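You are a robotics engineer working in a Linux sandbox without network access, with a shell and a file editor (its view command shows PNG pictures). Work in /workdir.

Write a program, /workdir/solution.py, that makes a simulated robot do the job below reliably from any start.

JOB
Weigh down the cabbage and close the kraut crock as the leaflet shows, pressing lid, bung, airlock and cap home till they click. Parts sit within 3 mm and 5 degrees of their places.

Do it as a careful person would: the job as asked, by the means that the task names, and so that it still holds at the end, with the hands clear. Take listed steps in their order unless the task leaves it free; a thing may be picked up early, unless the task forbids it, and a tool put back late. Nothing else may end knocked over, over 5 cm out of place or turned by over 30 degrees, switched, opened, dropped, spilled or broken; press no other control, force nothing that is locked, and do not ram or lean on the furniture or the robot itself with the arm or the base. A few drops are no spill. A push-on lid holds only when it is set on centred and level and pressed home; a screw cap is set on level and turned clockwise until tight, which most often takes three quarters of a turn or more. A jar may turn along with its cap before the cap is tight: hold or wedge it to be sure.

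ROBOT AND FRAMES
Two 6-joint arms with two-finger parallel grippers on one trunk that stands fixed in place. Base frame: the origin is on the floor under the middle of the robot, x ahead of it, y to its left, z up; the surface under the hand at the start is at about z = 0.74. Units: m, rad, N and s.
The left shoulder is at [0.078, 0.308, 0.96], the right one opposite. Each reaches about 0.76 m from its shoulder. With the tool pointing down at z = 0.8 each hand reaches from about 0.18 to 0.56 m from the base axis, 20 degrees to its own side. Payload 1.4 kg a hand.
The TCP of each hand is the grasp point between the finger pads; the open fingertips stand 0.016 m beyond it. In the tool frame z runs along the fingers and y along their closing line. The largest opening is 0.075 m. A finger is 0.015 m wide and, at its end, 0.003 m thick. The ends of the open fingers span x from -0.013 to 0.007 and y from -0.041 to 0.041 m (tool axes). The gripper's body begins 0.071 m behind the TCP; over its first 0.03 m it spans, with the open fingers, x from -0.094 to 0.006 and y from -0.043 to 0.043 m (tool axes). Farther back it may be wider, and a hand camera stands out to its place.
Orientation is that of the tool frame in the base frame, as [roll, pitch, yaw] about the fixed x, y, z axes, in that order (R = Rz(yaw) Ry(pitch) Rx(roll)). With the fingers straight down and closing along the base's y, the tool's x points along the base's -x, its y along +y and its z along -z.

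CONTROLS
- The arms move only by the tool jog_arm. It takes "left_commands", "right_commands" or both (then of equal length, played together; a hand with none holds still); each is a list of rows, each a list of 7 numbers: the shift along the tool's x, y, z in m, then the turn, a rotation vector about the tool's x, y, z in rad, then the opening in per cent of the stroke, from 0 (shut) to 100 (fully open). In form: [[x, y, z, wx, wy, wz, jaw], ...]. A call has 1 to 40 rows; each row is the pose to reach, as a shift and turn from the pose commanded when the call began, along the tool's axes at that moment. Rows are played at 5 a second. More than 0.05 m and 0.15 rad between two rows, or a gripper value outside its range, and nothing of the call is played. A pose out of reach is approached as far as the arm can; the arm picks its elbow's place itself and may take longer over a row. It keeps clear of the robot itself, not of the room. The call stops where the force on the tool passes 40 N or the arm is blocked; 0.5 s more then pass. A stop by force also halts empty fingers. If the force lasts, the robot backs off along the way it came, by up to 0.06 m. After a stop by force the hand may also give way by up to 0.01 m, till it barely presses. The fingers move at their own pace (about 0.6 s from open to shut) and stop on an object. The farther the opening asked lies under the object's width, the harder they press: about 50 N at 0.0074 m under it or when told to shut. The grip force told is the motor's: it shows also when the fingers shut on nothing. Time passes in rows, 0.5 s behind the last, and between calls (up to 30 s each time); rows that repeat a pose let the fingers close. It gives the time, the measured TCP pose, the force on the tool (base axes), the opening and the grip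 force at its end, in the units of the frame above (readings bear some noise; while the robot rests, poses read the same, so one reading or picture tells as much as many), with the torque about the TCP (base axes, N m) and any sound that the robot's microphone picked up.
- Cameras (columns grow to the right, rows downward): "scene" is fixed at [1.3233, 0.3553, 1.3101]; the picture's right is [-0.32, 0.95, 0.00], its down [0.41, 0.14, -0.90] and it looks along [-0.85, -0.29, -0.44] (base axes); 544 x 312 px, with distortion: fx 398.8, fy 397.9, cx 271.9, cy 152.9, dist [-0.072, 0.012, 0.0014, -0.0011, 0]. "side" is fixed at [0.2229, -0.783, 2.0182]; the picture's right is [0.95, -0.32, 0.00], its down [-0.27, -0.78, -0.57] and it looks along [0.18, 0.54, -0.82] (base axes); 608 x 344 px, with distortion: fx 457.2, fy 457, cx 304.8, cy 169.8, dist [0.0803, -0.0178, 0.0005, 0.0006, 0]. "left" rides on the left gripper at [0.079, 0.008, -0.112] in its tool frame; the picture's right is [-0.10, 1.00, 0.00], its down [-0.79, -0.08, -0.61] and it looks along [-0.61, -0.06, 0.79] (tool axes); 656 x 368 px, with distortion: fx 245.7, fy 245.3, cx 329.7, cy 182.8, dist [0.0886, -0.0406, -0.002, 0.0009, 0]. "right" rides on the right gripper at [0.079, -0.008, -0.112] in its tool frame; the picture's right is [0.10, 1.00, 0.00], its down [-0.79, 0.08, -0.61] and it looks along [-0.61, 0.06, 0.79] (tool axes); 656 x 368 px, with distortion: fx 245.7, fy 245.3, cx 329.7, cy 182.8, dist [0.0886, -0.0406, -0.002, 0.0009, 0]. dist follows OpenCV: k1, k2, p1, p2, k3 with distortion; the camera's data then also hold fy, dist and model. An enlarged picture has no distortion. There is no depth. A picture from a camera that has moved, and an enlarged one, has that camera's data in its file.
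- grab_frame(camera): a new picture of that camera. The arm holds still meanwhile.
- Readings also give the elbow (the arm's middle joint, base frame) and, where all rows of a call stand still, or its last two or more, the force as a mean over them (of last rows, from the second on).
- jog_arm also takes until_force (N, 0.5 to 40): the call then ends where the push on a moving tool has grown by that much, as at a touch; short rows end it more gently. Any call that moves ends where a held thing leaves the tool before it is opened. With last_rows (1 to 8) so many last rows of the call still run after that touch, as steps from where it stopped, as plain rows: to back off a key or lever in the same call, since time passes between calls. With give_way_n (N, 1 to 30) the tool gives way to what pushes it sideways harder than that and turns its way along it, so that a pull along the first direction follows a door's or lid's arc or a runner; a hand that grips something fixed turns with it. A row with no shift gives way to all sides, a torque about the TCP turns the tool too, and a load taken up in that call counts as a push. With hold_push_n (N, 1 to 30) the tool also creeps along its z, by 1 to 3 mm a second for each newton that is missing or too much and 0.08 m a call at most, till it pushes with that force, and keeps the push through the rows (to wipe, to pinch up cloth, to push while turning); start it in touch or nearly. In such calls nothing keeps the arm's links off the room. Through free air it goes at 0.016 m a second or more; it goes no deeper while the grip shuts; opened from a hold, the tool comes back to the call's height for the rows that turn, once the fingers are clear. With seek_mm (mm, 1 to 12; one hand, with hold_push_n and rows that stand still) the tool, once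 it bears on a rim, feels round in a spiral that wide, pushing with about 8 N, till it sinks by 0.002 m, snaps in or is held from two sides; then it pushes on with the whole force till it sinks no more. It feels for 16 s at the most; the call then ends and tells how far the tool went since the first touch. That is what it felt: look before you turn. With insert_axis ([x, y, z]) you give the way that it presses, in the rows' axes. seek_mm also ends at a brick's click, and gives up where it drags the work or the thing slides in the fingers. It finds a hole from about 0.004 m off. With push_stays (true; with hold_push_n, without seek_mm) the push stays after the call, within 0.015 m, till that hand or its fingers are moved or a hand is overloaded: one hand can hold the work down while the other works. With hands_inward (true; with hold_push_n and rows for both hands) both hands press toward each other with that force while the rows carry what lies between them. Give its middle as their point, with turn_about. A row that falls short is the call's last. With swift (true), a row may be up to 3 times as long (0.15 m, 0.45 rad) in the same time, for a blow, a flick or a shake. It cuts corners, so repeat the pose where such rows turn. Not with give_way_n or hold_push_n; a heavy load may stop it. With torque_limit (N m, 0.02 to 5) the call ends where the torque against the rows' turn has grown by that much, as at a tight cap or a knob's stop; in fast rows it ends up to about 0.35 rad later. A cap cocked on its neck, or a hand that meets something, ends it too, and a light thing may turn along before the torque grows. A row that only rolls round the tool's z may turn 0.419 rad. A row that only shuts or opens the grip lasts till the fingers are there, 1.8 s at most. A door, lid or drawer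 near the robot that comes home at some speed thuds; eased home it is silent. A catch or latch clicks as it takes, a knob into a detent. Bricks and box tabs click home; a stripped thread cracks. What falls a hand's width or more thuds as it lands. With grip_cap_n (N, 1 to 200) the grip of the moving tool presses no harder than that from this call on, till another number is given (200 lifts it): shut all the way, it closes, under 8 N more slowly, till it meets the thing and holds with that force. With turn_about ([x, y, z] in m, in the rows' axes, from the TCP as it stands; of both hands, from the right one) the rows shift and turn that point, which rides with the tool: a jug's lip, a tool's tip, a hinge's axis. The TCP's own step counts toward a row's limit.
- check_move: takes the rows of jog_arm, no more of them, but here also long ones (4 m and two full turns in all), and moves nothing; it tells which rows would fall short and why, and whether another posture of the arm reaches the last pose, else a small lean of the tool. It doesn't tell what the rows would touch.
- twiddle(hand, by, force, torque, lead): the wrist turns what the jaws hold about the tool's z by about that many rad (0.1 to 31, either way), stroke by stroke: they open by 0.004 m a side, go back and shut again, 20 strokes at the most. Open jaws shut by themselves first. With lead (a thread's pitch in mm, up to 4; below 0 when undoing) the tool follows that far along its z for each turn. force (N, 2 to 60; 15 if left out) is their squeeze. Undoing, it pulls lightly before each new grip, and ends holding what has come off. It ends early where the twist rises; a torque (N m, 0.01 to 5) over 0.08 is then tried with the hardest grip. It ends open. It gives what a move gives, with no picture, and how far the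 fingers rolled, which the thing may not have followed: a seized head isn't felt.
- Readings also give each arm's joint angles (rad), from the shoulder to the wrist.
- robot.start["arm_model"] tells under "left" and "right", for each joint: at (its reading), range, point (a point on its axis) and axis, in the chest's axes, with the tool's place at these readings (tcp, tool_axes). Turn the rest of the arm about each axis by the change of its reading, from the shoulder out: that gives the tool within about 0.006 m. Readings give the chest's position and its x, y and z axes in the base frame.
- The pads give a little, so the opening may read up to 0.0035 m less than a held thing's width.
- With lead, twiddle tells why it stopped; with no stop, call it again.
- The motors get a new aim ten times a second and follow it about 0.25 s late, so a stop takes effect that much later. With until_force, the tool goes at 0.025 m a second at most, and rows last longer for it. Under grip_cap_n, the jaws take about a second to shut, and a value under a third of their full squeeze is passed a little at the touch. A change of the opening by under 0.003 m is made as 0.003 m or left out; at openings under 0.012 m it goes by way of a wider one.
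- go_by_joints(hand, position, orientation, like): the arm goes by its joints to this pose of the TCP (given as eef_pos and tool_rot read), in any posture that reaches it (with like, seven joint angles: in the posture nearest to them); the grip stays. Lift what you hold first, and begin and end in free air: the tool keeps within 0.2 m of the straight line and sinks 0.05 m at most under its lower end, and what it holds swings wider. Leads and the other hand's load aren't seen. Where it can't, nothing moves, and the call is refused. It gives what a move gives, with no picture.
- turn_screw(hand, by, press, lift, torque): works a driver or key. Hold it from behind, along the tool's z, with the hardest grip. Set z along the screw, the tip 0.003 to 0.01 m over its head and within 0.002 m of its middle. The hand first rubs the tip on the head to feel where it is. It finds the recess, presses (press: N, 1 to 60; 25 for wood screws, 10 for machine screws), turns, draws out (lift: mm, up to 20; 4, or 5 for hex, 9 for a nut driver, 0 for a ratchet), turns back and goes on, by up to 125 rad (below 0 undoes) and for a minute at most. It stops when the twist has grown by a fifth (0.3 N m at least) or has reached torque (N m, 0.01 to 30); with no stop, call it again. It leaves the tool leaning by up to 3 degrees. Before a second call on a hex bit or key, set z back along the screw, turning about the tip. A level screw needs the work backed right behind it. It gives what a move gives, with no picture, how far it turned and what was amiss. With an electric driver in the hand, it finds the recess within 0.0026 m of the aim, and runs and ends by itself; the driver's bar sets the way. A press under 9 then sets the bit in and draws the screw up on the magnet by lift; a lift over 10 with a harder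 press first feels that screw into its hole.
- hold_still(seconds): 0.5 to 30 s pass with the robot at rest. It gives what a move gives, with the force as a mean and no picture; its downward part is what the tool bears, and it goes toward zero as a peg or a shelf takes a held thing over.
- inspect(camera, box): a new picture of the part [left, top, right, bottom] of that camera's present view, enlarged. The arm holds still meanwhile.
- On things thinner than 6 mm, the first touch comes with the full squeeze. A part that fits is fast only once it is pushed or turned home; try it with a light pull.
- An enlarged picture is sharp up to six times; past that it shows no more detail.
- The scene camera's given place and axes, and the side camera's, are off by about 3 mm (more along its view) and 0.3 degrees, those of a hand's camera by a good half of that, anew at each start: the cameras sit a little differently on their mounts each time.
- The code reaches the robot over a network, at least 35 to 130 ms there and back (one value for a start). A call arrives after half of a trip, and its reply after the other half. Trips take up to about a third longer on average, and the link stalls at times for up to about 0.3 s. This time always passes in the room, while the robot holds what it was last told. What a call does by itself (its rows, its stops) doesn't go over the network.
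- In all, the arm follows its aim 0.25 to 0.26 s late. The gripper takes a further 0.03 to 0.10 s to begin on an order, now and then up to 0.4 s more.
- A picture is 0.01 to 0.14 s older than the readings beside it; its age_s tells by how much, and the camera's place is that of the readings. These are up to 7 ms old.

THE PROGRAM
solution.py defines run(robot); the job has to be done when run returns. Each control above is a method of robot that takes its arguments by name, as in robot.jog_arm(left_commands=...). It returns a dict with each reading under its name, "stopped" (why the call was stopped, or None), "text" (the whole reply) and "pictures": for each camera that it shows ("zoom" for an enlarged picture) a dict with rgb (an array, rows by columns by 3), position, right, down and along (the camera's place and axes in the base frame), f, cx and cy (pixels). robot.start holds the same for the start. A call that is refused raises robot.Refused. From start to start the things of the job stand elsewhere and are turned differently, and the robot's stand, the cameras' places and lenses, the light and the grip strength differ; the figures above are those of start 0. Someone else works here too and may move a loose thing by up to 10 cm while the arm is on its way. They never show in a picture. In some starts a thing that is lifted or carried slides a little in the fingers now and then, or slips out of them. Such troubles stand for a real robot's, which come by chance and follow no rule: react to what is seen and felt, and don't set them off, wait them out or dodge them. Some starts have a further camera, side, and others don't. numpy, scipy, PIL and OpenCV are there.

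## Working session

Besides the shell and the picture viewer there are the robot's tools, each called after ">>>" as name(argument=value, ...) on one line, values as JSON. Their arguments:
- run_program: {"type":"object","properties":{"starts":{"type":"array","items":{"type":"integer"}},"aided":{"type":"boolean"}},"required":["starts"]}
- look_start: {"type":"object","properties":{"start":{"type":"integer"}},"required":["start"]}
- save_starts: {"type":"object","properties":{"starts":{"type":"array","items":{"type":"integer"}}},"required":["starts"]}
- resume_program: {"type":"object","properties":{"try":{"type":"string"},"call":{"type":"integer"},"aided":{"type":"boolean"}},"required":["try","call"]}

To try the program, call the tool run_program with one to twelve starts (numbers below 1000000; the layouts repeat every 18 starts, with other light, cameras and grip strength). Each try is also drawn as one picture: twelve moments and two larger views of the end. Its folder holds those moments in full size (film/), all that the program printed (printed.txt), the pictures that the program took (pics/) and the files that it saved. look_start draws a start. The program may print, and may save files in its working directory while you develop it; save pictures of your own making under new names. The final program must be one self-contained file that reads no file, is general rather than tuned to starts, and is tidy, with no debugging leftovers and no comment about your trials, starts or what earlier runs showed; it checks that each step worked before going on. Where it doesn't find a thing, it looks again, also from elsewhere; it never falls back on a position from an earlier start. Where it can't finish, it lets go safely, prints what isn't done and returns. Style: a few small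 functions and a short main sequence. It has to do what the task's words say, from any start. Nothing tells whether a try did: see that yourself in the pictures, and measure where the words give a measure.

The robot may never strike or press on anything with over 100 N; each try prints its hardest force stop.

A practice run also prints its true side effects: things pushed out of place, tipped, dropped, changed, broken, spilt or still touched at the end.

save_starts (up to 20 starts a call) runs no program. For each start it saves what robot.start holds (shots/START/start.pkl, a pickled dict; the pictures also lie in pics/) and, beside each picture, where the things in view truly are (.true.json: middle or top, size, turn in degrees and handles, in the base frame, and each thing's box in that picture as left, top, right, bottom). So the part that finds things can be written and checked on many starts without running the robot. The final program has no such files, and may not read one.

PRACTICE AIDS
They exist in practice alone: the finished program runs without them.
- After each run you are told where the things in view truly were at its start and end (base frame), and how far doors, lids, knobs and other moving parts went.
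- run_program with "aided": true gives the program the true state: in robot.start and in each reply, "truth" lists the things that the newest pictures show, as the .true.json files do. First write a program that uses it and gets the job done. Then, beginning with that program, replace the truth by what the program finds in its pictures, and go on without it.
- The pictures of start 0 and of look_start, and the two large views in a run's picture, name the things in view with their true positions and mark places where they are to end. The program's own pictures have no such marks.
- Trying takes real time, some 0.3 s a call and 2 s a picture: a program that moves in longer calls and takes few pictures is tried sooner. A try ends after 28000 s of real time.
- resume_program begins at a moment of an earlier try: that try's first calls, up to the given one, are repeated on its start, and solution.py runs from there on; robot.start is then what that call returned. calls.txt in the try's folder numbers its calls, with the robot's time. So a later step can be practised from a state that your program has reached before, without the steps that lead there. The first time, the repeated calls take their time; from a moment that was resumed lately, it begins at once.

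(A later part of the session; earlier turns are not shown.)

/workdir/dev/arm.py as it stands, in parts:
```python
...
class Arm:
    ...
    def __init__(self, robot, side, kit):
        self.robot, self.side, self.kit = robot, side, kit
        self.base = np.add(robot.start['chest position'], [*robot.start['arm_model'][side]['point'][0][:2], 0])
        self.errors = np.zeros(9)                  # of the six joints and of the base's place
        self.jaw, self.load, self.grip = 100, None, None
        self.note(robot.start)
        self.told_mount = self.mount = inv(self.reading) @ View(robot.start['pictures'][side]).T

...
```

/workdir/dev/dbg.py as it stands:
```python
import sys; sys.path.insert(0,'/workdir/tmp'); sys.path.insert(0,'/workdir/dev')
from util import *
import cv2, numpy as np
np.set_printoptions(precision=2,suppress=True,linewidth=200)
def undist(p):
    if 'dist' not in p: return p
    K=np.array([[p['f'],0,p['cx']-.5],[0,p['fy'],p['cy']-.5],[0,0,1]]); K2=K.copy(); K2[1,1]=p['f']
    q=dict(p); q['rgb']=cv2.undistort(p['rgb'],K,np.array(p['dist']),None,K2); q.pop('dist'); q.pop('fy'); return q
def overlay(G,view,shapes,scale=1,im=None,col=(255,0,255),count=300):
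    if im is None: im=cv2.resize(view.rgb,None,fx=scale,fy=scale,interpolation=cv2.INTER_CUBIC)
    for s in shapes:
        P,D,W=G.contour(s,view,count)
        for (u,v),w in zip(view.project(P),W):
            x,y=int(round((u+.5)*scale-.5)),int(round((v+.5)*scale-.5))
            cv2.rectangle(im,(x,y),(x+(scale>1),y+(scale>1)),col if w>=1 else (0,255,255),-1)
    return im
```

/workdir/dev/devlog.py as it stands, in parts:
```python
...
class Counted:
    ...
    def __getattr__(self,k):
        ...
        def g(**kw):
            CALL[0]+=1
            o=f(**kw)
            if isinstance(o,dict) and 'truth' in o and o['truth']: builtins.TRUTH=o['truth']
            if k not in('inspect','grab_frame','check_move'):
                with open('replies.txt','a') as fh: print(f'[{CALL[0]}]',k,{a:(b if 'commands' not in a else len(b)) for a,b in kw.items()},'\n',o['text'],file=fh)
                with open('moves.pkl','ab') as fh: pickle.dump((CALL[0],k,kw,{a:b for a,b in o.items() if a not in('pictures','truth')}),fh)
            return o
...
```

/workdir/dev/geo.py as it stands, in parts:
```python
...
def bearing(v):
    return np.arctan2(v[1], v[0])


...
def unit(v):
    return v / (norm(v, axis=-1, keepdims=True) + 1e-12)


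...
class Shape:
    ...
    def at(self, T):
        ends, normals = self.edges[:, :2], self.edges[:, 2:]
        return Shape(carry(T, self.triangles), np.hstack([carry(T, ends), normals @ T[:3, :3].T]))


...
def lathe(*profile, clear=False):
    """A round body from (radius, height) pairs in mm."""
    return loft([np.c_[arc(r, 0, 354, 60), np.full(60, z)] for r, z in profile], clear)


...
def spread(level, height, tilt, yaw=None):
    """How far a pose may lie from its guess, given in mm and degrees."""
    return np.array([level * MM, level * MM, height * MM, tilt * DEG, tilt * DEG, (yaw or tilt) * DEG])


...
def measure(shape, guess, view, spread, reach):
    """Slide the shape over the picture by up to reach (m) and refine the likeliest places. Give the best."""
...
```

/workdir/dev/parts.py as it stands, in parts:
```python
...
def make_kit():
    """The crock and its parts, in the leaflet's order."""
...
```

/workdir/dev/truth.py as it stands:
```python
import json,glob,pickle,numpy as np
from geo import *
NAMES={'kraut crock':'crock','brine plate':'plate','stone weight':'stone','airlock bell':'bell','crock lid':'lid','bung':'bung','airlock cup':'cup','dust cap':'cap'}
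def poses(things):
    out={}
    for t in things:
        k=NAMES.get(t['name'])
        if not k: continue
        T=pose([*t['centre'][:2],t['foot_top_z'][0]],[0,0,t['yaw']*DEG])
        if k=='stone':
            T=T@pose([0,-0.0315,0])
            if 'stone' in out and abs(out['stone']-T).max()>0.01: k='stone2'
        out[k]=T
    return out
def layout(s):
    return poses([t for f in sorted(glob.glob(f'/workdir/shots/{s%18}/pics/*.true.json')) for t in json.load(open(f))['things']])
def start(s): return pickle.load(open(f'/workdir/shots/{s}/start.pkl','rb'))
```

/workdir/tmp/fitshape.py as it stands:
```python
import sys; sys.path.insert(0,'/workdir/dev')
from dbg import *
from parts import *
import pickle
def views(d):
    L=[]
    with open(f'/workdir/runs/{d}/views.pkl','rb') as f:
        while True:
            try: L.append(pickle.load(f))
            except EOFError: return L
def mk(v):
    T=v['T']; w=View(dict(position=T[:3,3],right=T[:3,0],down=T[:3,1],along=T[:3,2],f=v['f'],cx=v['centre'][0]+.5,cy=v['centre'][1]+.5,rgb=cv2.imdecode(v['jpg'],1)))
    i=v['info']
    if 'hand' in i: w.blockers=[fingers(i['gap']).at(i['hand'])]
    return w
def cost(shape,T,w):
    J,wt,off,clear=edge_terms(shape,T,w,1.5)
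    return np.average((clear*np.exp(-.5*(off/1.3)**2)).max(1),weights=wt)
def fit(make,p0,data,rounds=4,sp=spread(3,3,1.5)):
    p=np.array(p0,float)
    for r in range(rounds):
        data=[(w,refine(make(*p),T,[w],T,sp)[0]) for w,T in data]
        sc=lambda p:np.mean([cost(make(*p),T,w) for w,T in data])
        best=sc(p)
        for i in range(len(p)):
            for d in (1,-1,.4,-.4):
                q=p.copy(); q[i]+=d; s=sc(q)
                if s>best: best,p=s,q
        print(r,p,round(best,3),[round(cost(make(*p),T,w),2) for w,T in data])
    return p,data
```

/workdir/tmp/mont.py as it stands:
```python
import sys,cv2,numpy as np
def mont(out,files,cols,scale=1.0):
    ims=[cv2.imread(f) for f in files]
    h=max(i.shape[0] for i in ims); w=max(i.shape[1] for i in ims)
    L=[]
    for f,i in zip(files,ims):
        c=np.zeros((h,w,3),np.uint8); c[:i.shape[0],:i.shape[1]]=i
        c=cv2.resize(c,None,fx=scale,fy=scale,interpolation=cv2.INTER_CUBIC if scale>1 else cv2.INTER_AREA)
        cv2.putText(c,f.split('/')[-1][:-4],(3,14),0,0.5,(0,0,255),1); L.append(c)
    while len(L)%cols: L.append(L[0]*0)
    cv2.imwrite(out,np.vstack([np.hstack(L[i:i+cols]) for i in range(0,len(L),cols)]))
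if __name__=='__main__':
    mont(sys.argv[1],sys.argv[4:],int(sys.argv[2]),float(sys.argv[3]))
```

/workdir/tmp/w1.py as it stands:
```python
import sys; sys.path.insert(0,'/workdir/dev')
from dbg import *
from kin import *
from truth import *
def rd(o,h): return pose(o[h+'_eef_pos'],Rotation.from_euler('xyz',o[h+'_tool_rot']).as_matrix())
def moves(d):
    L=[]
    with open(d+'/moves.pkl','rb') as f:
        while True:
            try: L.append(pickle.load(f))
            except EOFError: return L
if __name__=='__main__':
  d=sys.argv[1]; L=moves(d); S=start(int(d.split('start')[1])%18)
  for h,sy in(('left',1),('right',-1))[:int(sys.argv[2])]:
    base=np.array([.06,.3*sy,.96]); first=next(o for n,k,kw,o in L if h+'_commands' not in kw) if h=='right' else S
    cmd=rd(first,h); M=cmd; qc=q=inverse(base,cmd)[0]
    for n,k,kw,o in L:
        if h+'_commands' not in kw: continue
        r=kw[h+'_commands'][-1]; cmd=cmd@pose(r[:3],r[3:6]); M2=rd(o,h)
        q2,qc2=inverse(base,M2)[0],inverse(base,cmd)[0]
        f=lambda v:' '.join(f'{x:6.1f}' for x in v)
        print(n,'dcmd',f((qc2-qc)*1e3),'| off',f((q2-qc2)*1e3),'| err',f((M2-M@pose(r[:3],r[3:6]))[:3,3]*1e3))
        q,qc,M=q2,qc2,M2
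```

View /workdir/tmp/m.png

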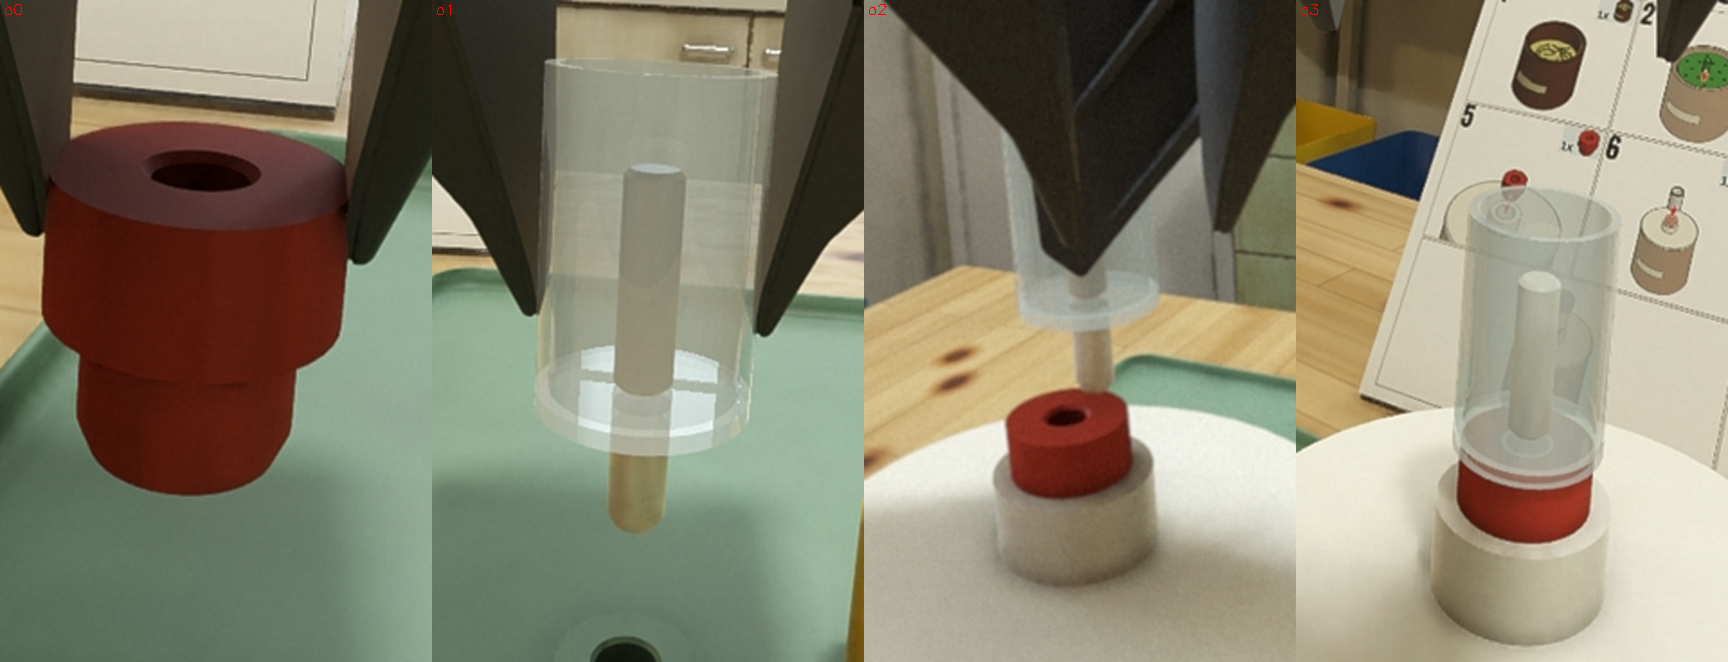

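```bash
cd /workdir/tmp; cat > f2.py <<'EOF'
from fitshape import *
import geo
V=views('017_start1'); 
def get(name,calls=None): return [(mk(v),v['info']['T']) for v in V if v['info'].get('name')==name and (calls is None or v['call'] in calls)]
K=make_kit()
def out(data,shape,k0):
    for i,(w,T) in enumerate(data): cv2.imwrite(f'/workdir/tmp/o{k0+i}.png',overlay(geo,w,[shape.at(T)],scale=2,count=200)[...,::-1])
def bung(r0,z0,r1,z1,r2,rc,rh,zc): return lathe((0,0),(r0,0),(r1,z0),(r1,z1),(r2,z1),(r2,28),(rc,28),(rh,zc),(rh,0))
d=get('bung',(185,189,193)); w,T=d[0]; d[0]=(w,measure(K[5].shape,T,w,spread(5,5,3),0.008)[0])
p,d=fit(bung,[10,3,11.5,14,16,6,5.2,27],d,6,spread(5,5,3)); out(d[:1]+d[3:4],bung(*p),0)
def cup(r0,z0,r1,z1,r2,ri,z2,rt,zt,rt2,zc): return lathe((0,0),(r0,0),(r1,z0),(r1,z1),(r2,z1),(r2,78),(ri,78),(ri,z2),(rt,z2),clear=True)+lathe((0,z2),(rt,z2),(rt,zt-zc),(rt2,zt),(0,zt))
d=get('cup',(216,218,224,228,234,257))
p,d=fit(cup,[3.5,2,4.6,22,18,16,25,5,62,4,1],d,6,spread(5,5,3)); out(d[1:3]+d[-1:],cup(*p),2)
def cap(r,z,r2,h): return lathe((0,0),(r,0),(r,z),(r2,h),(0,h))
d=get('cap',(291,293,299,303,315)); p,d=fit(cap,[21.5,14.3,20.3,15.5],d,3,spread(5,5,3)); out(d[2:3],cap(*p),5)
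EOF
python3 f2.py | sed 's/np.float64//g' && python3 mont.py m.png 2 0.7 o0.png o1.png o2.png o3.png o4.png o5.png
```

```text
0 [10.   3.  11.5 14.  16.   6.   5.2 27. ] 0.826 [(0.55), (0.86), (0.91), (0.91), (0.91)]
1 [10.   3.  11.5 14.  16.   6.   6.2 28. ] 0.833 [(0.57), (0.86), (0.91), (0.91), (0.9)]
2 [10.   3.  11.5 14.  16.   6.   6.2 28. ] 0.834 [(0.57), (0.87), (0.91), (0.91), (0.91)]
3 [10.   3.  11.5 14.  16.   6.   6.2 28. ] 0.834 [(0.57), (0.87), (0.91), (0.91), (0.91)]
4 [10.   3.  11.5 14.  16.   6.   6.2 28. ] 0.834 [(0.57), (0.87), (0.91), (0.91), (0.91)]
5 [10.   3.  11.5 14.  16.   6.   6.2 28. ] 0.834 [(0.57), (0.87), (0.91), (0.91), (0.91)]
0 [ 3.9  2.6  5.  22.  18.  16.  25.4  5.  62.   4.6  1. ] 0.603 [(0.62), (0.69), (0.66), (0.64), (0.52), (0.59), (0.52), (0.58)]
1 [ 3.9  2.6  5.  22.  18.  16.  25.4  5.  62.   4.6  1.4] 0.608 [(0.63), (0.69), (0.67), (0.63), (0.53), (0.6), (0.53), (0.59)]
2 [ 3.9  2.6  5.  22.  18.  16.  25.4  5.  62.   4.2  1.4] 0.608 [(0.63), (0.69), (0.66), (0.65), (0.53), (0.6), (0.52), (0.58)]
3 [ 3.9  4.   5.  22.  18.  16.  25.4  5.  62.   4.2  1.4] 0.61 [(0.64), (0.69), (0.67), (0.65), (0.53), (0.59), (0.53), (0.58)]
4 [ 3.9  4.   5.  22.  18.  16.  25.4  5.  62.   4.2  1.4] 0.611 [(0.63), (0.7), (0.67), (0.65), (0.53), (0.6), (0.53), (0.58)]
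5 [ 3.9  4.   5.  22.  18.  16.  25.4  5.  62.   4.2  1.4] 0.611 [(0.63), (0.7), (0.67), (0.65), (0.53), (0.6), (0.53), (0.58)]
0 [21.5 13.3 20.3 15.5] 0.888 [(0.84), (0.86), (0.84), (0.92), (0.92), (0.91), (0.92)]
1 [21.5 13.3 20.3 15.5] 0.909 [(0.87), (0.89), (0.89), (0.94), (0.93), (0.93), (0.92)]
2 [21.5 13.3 20.3 15.5] 0.909 [(0.88), (0.89), (0.89), (0.94), (0.93), (0.93), (0.92)]
```

View /workdir/tmp/m.png

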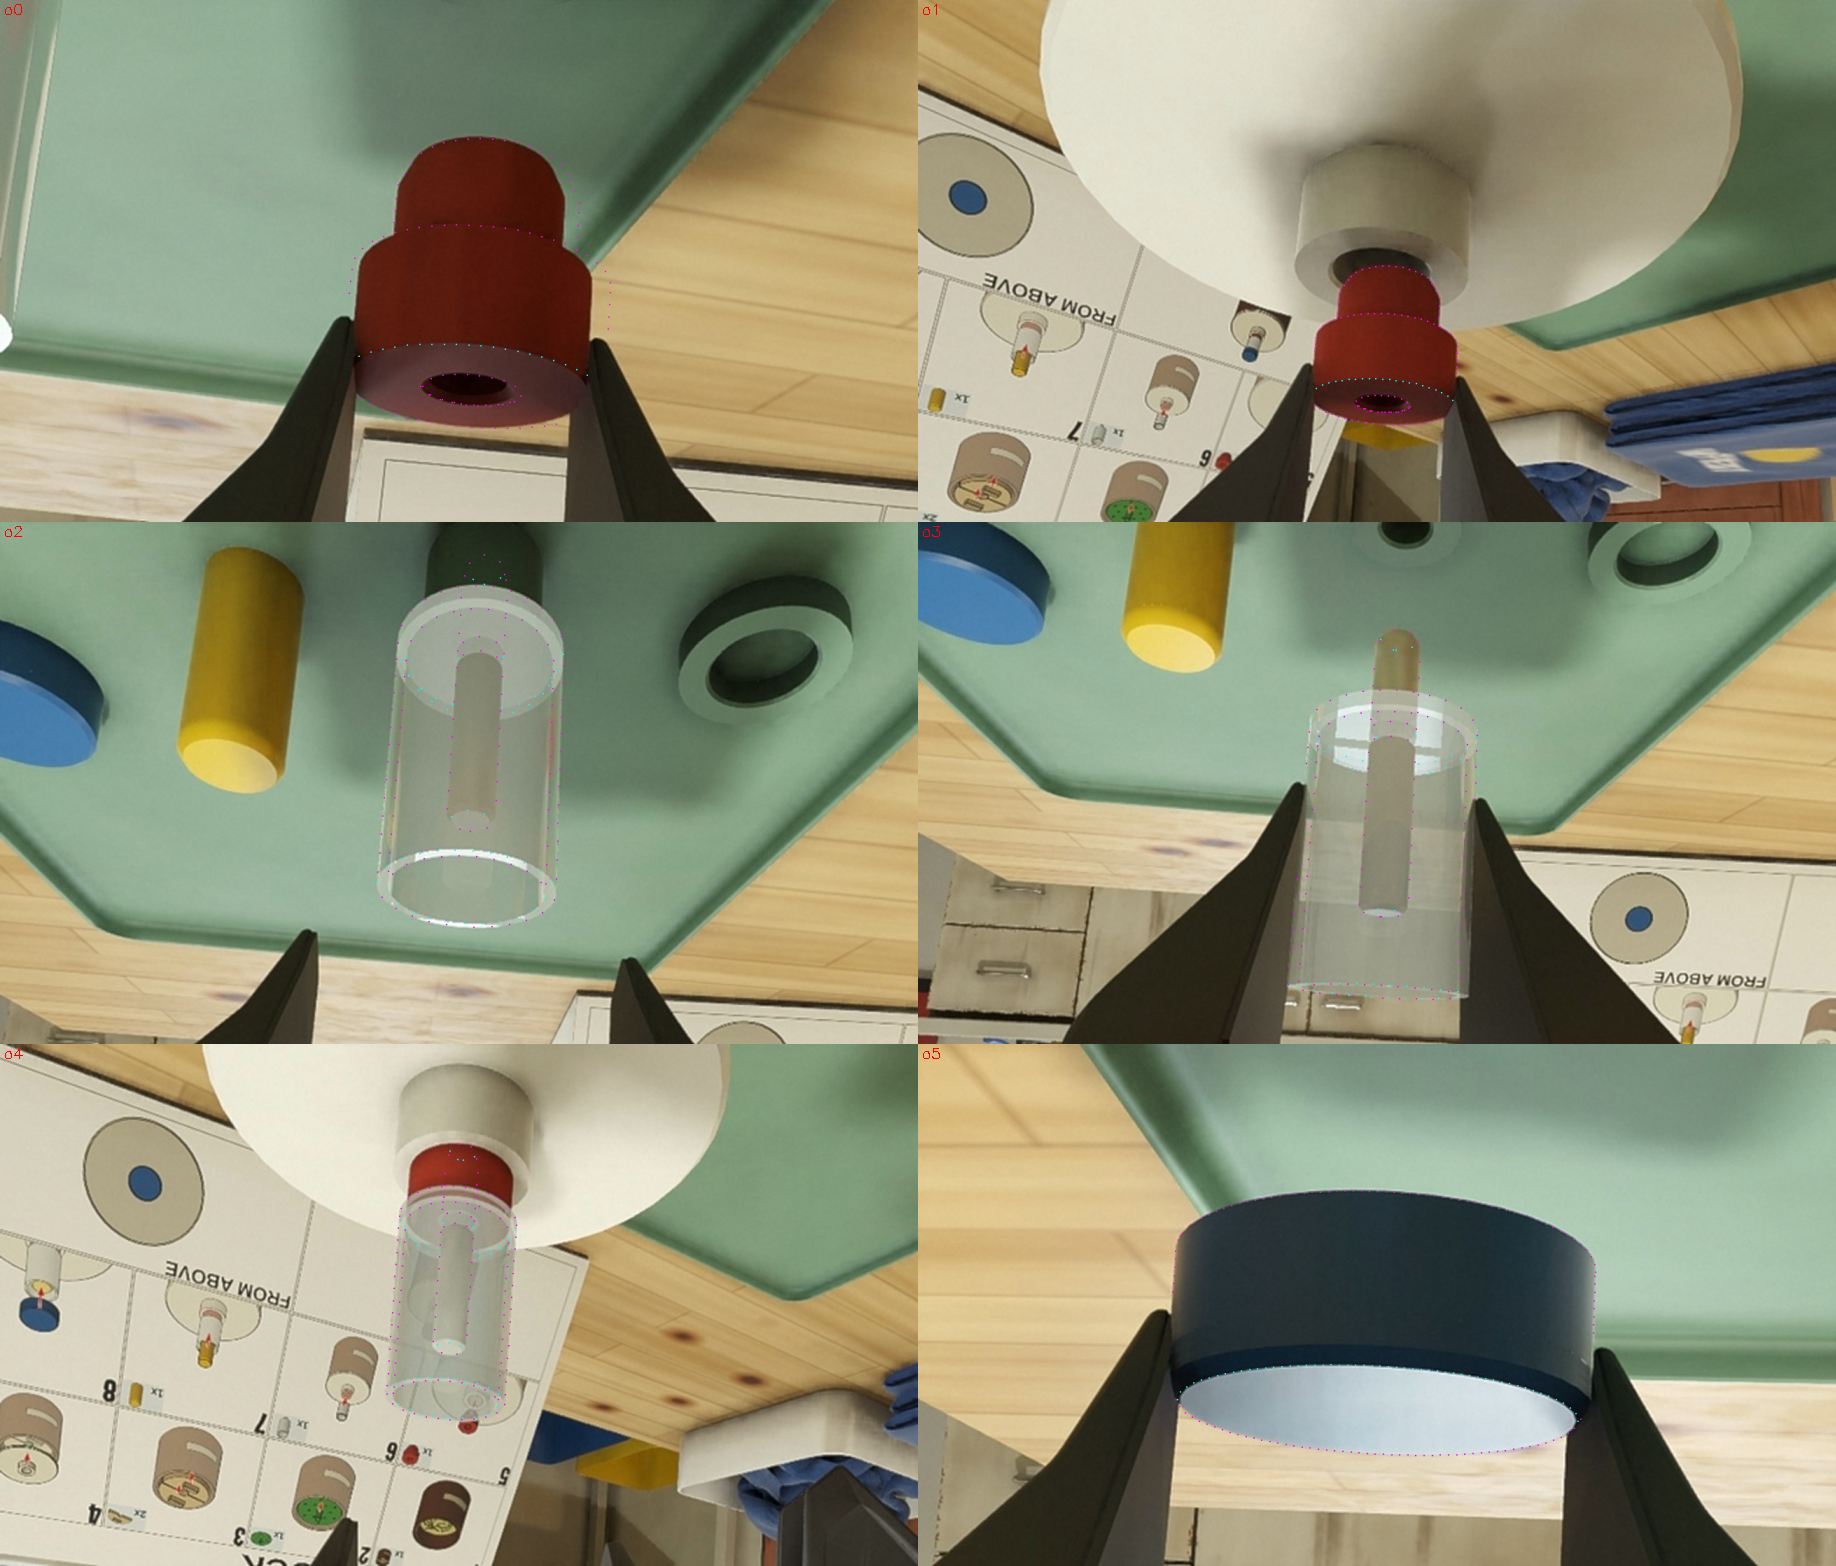

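```bash
cd /workdir && python3 - <<'EOF'
import sys; sys.path.insert(0,'tmp')
from w1 import *
for n,k,kw,o in moves('runs/017_start1'):
    if 182<=n<=210 or 221<n<226 or 296<n<302: print(n,'R' if 'right_commands' in kw else 'L',{a:b for a,b in kw.items() if 'comm' not in a and 'axis' not in a},o['right_finger_gap'],o['right_finger_force'])
import glob
for d in sorted(glob.glob('runs/010*')+glob.glob('runs/009*')+glob.glob('runs/012*22')):
    try: L=moves(d)
    except Exception as e: continue
    F=np.array([o[h+'_contact_force'] for n,k,kw,o in L for h in('left','right') if h+'_commands' in kw]); print(d,len(F),abs(F).max(0),F.std(0))
EOF
```

```text
182 R {} 0.0554 0.0
183 R {'grip_cap_n': 25} 0.0273 20.9
184 R {} 0.0273 20.4
186 R {} 0.0302 28.4
187 L {} 0.0304 29.3
190 R {} 0.0304 29.4
191 R {} 0.0304 29.3
194 R {} 0.0304 29.2
195 R {} 0.0304 29.5
196 R {} 0.0304 29.0
197 R {} 0.0304 29.6
198 R {} 0.0304 28.3
199 R {} 0.0304 28.5
200 R {} 0.0304 29.2
201 R {} 0.0302 29.0
202 R {} 0.0302 28.7
203 R {'hold_push_n': 8, 'give_way_n': 2} 0.0302 28.1
204 R {'hold_push_n': 14, 'give_way_n': 2} 0.0302 28.5
205 R {'hold_push_n': 20, 'give_way_n': 2} 0.0302 27.8
206 R {'hold_push_n': 26, 'give_way_n': 2} 0.0302 28.1
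207 R {'hold_push_n': 30, 'give_way_n': 2} 0.0302 28.6
209 R {} 0.0302 20.6
210 R {} 0.0394 0.0
222 R {'grip_cap_n': 25} 0.0351 21.6
223 R {} 0.0351 21.5
225 R {} 0.0351 22.1
297 R {'grip_cap_n': 25} 0.0415 21.1
298 R {} 0.0415 20.6
300 R {} 0.0415 20.8
301 L {} 0.0415 21.5
runs/012_start22 102 [4.3 2.9 1.7] [1.84 0.97 0.64]
```

```bash
cd /workdir && python3 - <<'EOF'
import sys; sys.path.insert(0,'tmp')
from w1 import *
for n,k,kw,o in moves('runs/017_start1'):
    if 'heard' in o['text']: print(n,[a for a in o if not a.startswith(('left','right'))], o.get('heard'))
import re
print(set(l for n,k,kw,o in moves('runs/017_start1') for l in re.sub(r'[-\d.]+','#',o['text']).split('\n') if not l.startswith(('left_','right_'))))
for s in range(18):
    S=start(s); P=layout(s); c=P['crock'][:3,3]+[0,0,.2]
    print(s,c,*[(k,np.round(np.degrees(bearing(c-np.array(p['position'])))),round(norm(c-p['position']),2),np.round(np.degrees(np.arcsin(unit(p['position']-c)[2]))), int(p['f'])) for k,p in S['pictures'].items() if k in('scene','side')], np.round(S['chest position'],2), S['arm_model']['left']['point'][0])
EOF
```

```text
168 ['stopped', 'text', 't', 'chest position', 'chest axes', 'heard'] snap
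207 ['stopped', 'text', 't', 'chest position', 'chest axes', 'heard'] snap
253 ['stopped', 'text', 't', 'chest position', 'chest axes', 'heard', 'stops so far'] snap
285 ['stopped', 'text', 't', 'chest position', 'chest axes', 'heard', 'stops so far', 'stopped in row 2 (right hand)'] thud, thud
286 ['stopped', 'text', 't', 'chest position', 'chest axes', 'heard', 'stops so far'] thud
330 ['stopped', 'text', 't', 'chest position', 'chest axes', 'heard', 'stops so far'] thud
{'chest position: [#, #, #]', 'heard: snap', 'stopped in row # (right hand): the force on the tool passed its limit at # N (the readings are from after the stop); the commanded pose is now the measured one', 'heard: thud', 'chest axes: [[#, #, #], [#, #, #], [#, #, #]]', "right joints allow a turn about the tool's z of: [#, #]", "left joints allow a turn about the tool's z of: [#, #]", 'stops so far: #, the hardest at # N', 't: #', 'heard: thud, thud'}
0 [0.55 0.01 0.94] ('scene', np.float64(-156.0), np.float64(0.92), np.float64(24.0), 398) ('side', np.float64(67.0), np.float64(1.38), np.float64(51.0), 457) [-0.    0.    0.96] [0.06, 0.3, -0.0409]
1 [ 0.52 -0.03  0.94] ('scene', np.float64(55.0), np.float64(0.91), np.float64(10.0), 398) ('side', np.float64(61.0), np.float64(1.68), np.float64(52.0), 457) [-0.    0.    0.96] [0.06, 0.3, -0.0409]
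2 [0.56 0.03 0.94] ('scene', np.float64(129.0), np.float64(1.01), np.float64(20.0), 398) ('side', np.float64(-60.0), np.float64(0.97), np.float64(35.0), 385) [ 0.   -0.    0.96] [0.06, 0.3, -0.0409]
3 [0.54 0.02 0.94] ('scene', np.float64(76.0), np.float64(1.07), np.float64(17.0), 380) ('side', np.float64(60.0), np.float64(1.05), np.float64(51.0), 387) [-0.   -0.    0.96] [0.06, 0.3, -0.0409]
4 [ 0.56 -0.01  0.94] ('scene', np.float64(127.0), np.float64(1.01), np.float64(15.0), 398) ('side', np.float64(71.0), np.float64(1.39), np.float64(41.0), 457) [-0.    0.    0.96] [0.06, 0.3, -0.0409]
5 [ 0.54 -0.01  0.94] ('scene', np.float64(80.0), np.float64(1.03), np.float64(14.0), 373) ('side', np.float64(71.0), np.float64(1.38), np.float64(47.0), 457) [-0.   -0.    0.96] [0.06, 0.3, -0.0409]
6 [0.56 0.01 0.94] ('scene', np.float64(-137.0), np.float64(0.94), np.float64(24.0), 393) ('side', np.float64(-71.0), np.float64(0.99), np.float64(53.0), 361) [ 0.   -0.    0.96] [0.06, 0.3, -0.0409]
7 [0.34 0.45 0.94] ('scene', np.float64(-15.0), np.float64(1.0), np.float64(14.0), 392) ('side', np.float64(9.0), np.float64(1.42), np.float64(30.0), 457) [0.   0.   0.96] [0.06, 0.3, -0.0409]
8 [ 0.53 -0.03  0.94] ('scene', np.float64(-64.0), np.float64(0.93), np.float64(21.0), 360) ('side', np.float64(61.0), np.float64(1.02), np.float64(42.0), 398) [0.   0.   0.96] [0.06, 0.3, -0.0409]
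9 [0.54 0.06 0.94] ('scene', np.float64(132.0), np.float64(1.05), np.float64(22.0), 398) ('side', np.float64(-67.0), np.float64(1.7), np.float64(41.0), 457) [-0.    0.    0.96] [0.06, 0.3, -0.0409]
10 [0.53 0.06 0.94] ('scene', np.float64(-56.0), np.float64(1.28), np.float64(10.0), 398) ('side', np.float64(71.0), np.float64(1.06), np.float64(37.0), 401) [-0.   -0.    0.96] [0.06, 0.3, -0.0409]
11 [0.59 0.08 0.94] ('scene', np.float64(-124.0), np.float64(0.91), np.float64(14.0), 377) ('side', np.float64(63.0), np.float64(1.08), np.float64(49.0), 380) [-0.    0.    0.96] [0.06, 0.3, -0.0409]
12 [ 0.52 -0.03  0.94] ('scene', np.float64(-54.0), np.float64(1.35), np.float64(9.0), 398) ('side', np.float64(51.0), np.float64(1.02), np.float64(51.0), 416) [-0.    0.    0.96] [0.06, 0.3, -0.0409]
13 [0.55 0.04 0.94] ('scene', np.float64(-123.0), np.float64(1.28), np.float64(12.0), 398) ('side', np.float64(67.0), np.float64(1.41), np.float64(33.0), 457) [-0.   -0.    0.96] [0.06, 0.3, -0.0409]
14 [0.61 0.06 0.94] ('scene', np.float64(-59.0), np.float64(1.72), np.float64(12.0), 398) ('side', np.float64(62.0), np.float64(1.07), np.float64(51.0), 370) [ 0.   -0.    0.96] [0.06, 0.3, -0.0409]
15 [0.56 0.08 0.94] ('scene', np.float64(-127.0), np.float64(0.91), np.float64(25.0), 353) ('side', np.float64(52.0), np.float64(1.06), np.float64(51.0), 407) [-0.    0.    0.96] [0.06, 0.3, -0.0409]
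16 [0.56 0.05 0.94] ('scene', np.float64(68.0), np.float64(1.0), np.float64(12.0), 363) ('side', np.float64(-49.0), np.float64(0.95), np.float64(56.0), 400) [-0.   -0.    0.96] [0.06, 0.3, -0.0409]
17 [ 0.55 -0.06  0.94] ('scene', np.float64(49.0), np.float64(1.3), np.float64(12.0), 398) ('side', np.float64(-67.0), np.float64(0.98), np.float64(51.0), 392) [-0.   -0.    0.96] [0.06, 0.3, -0.0409]
```

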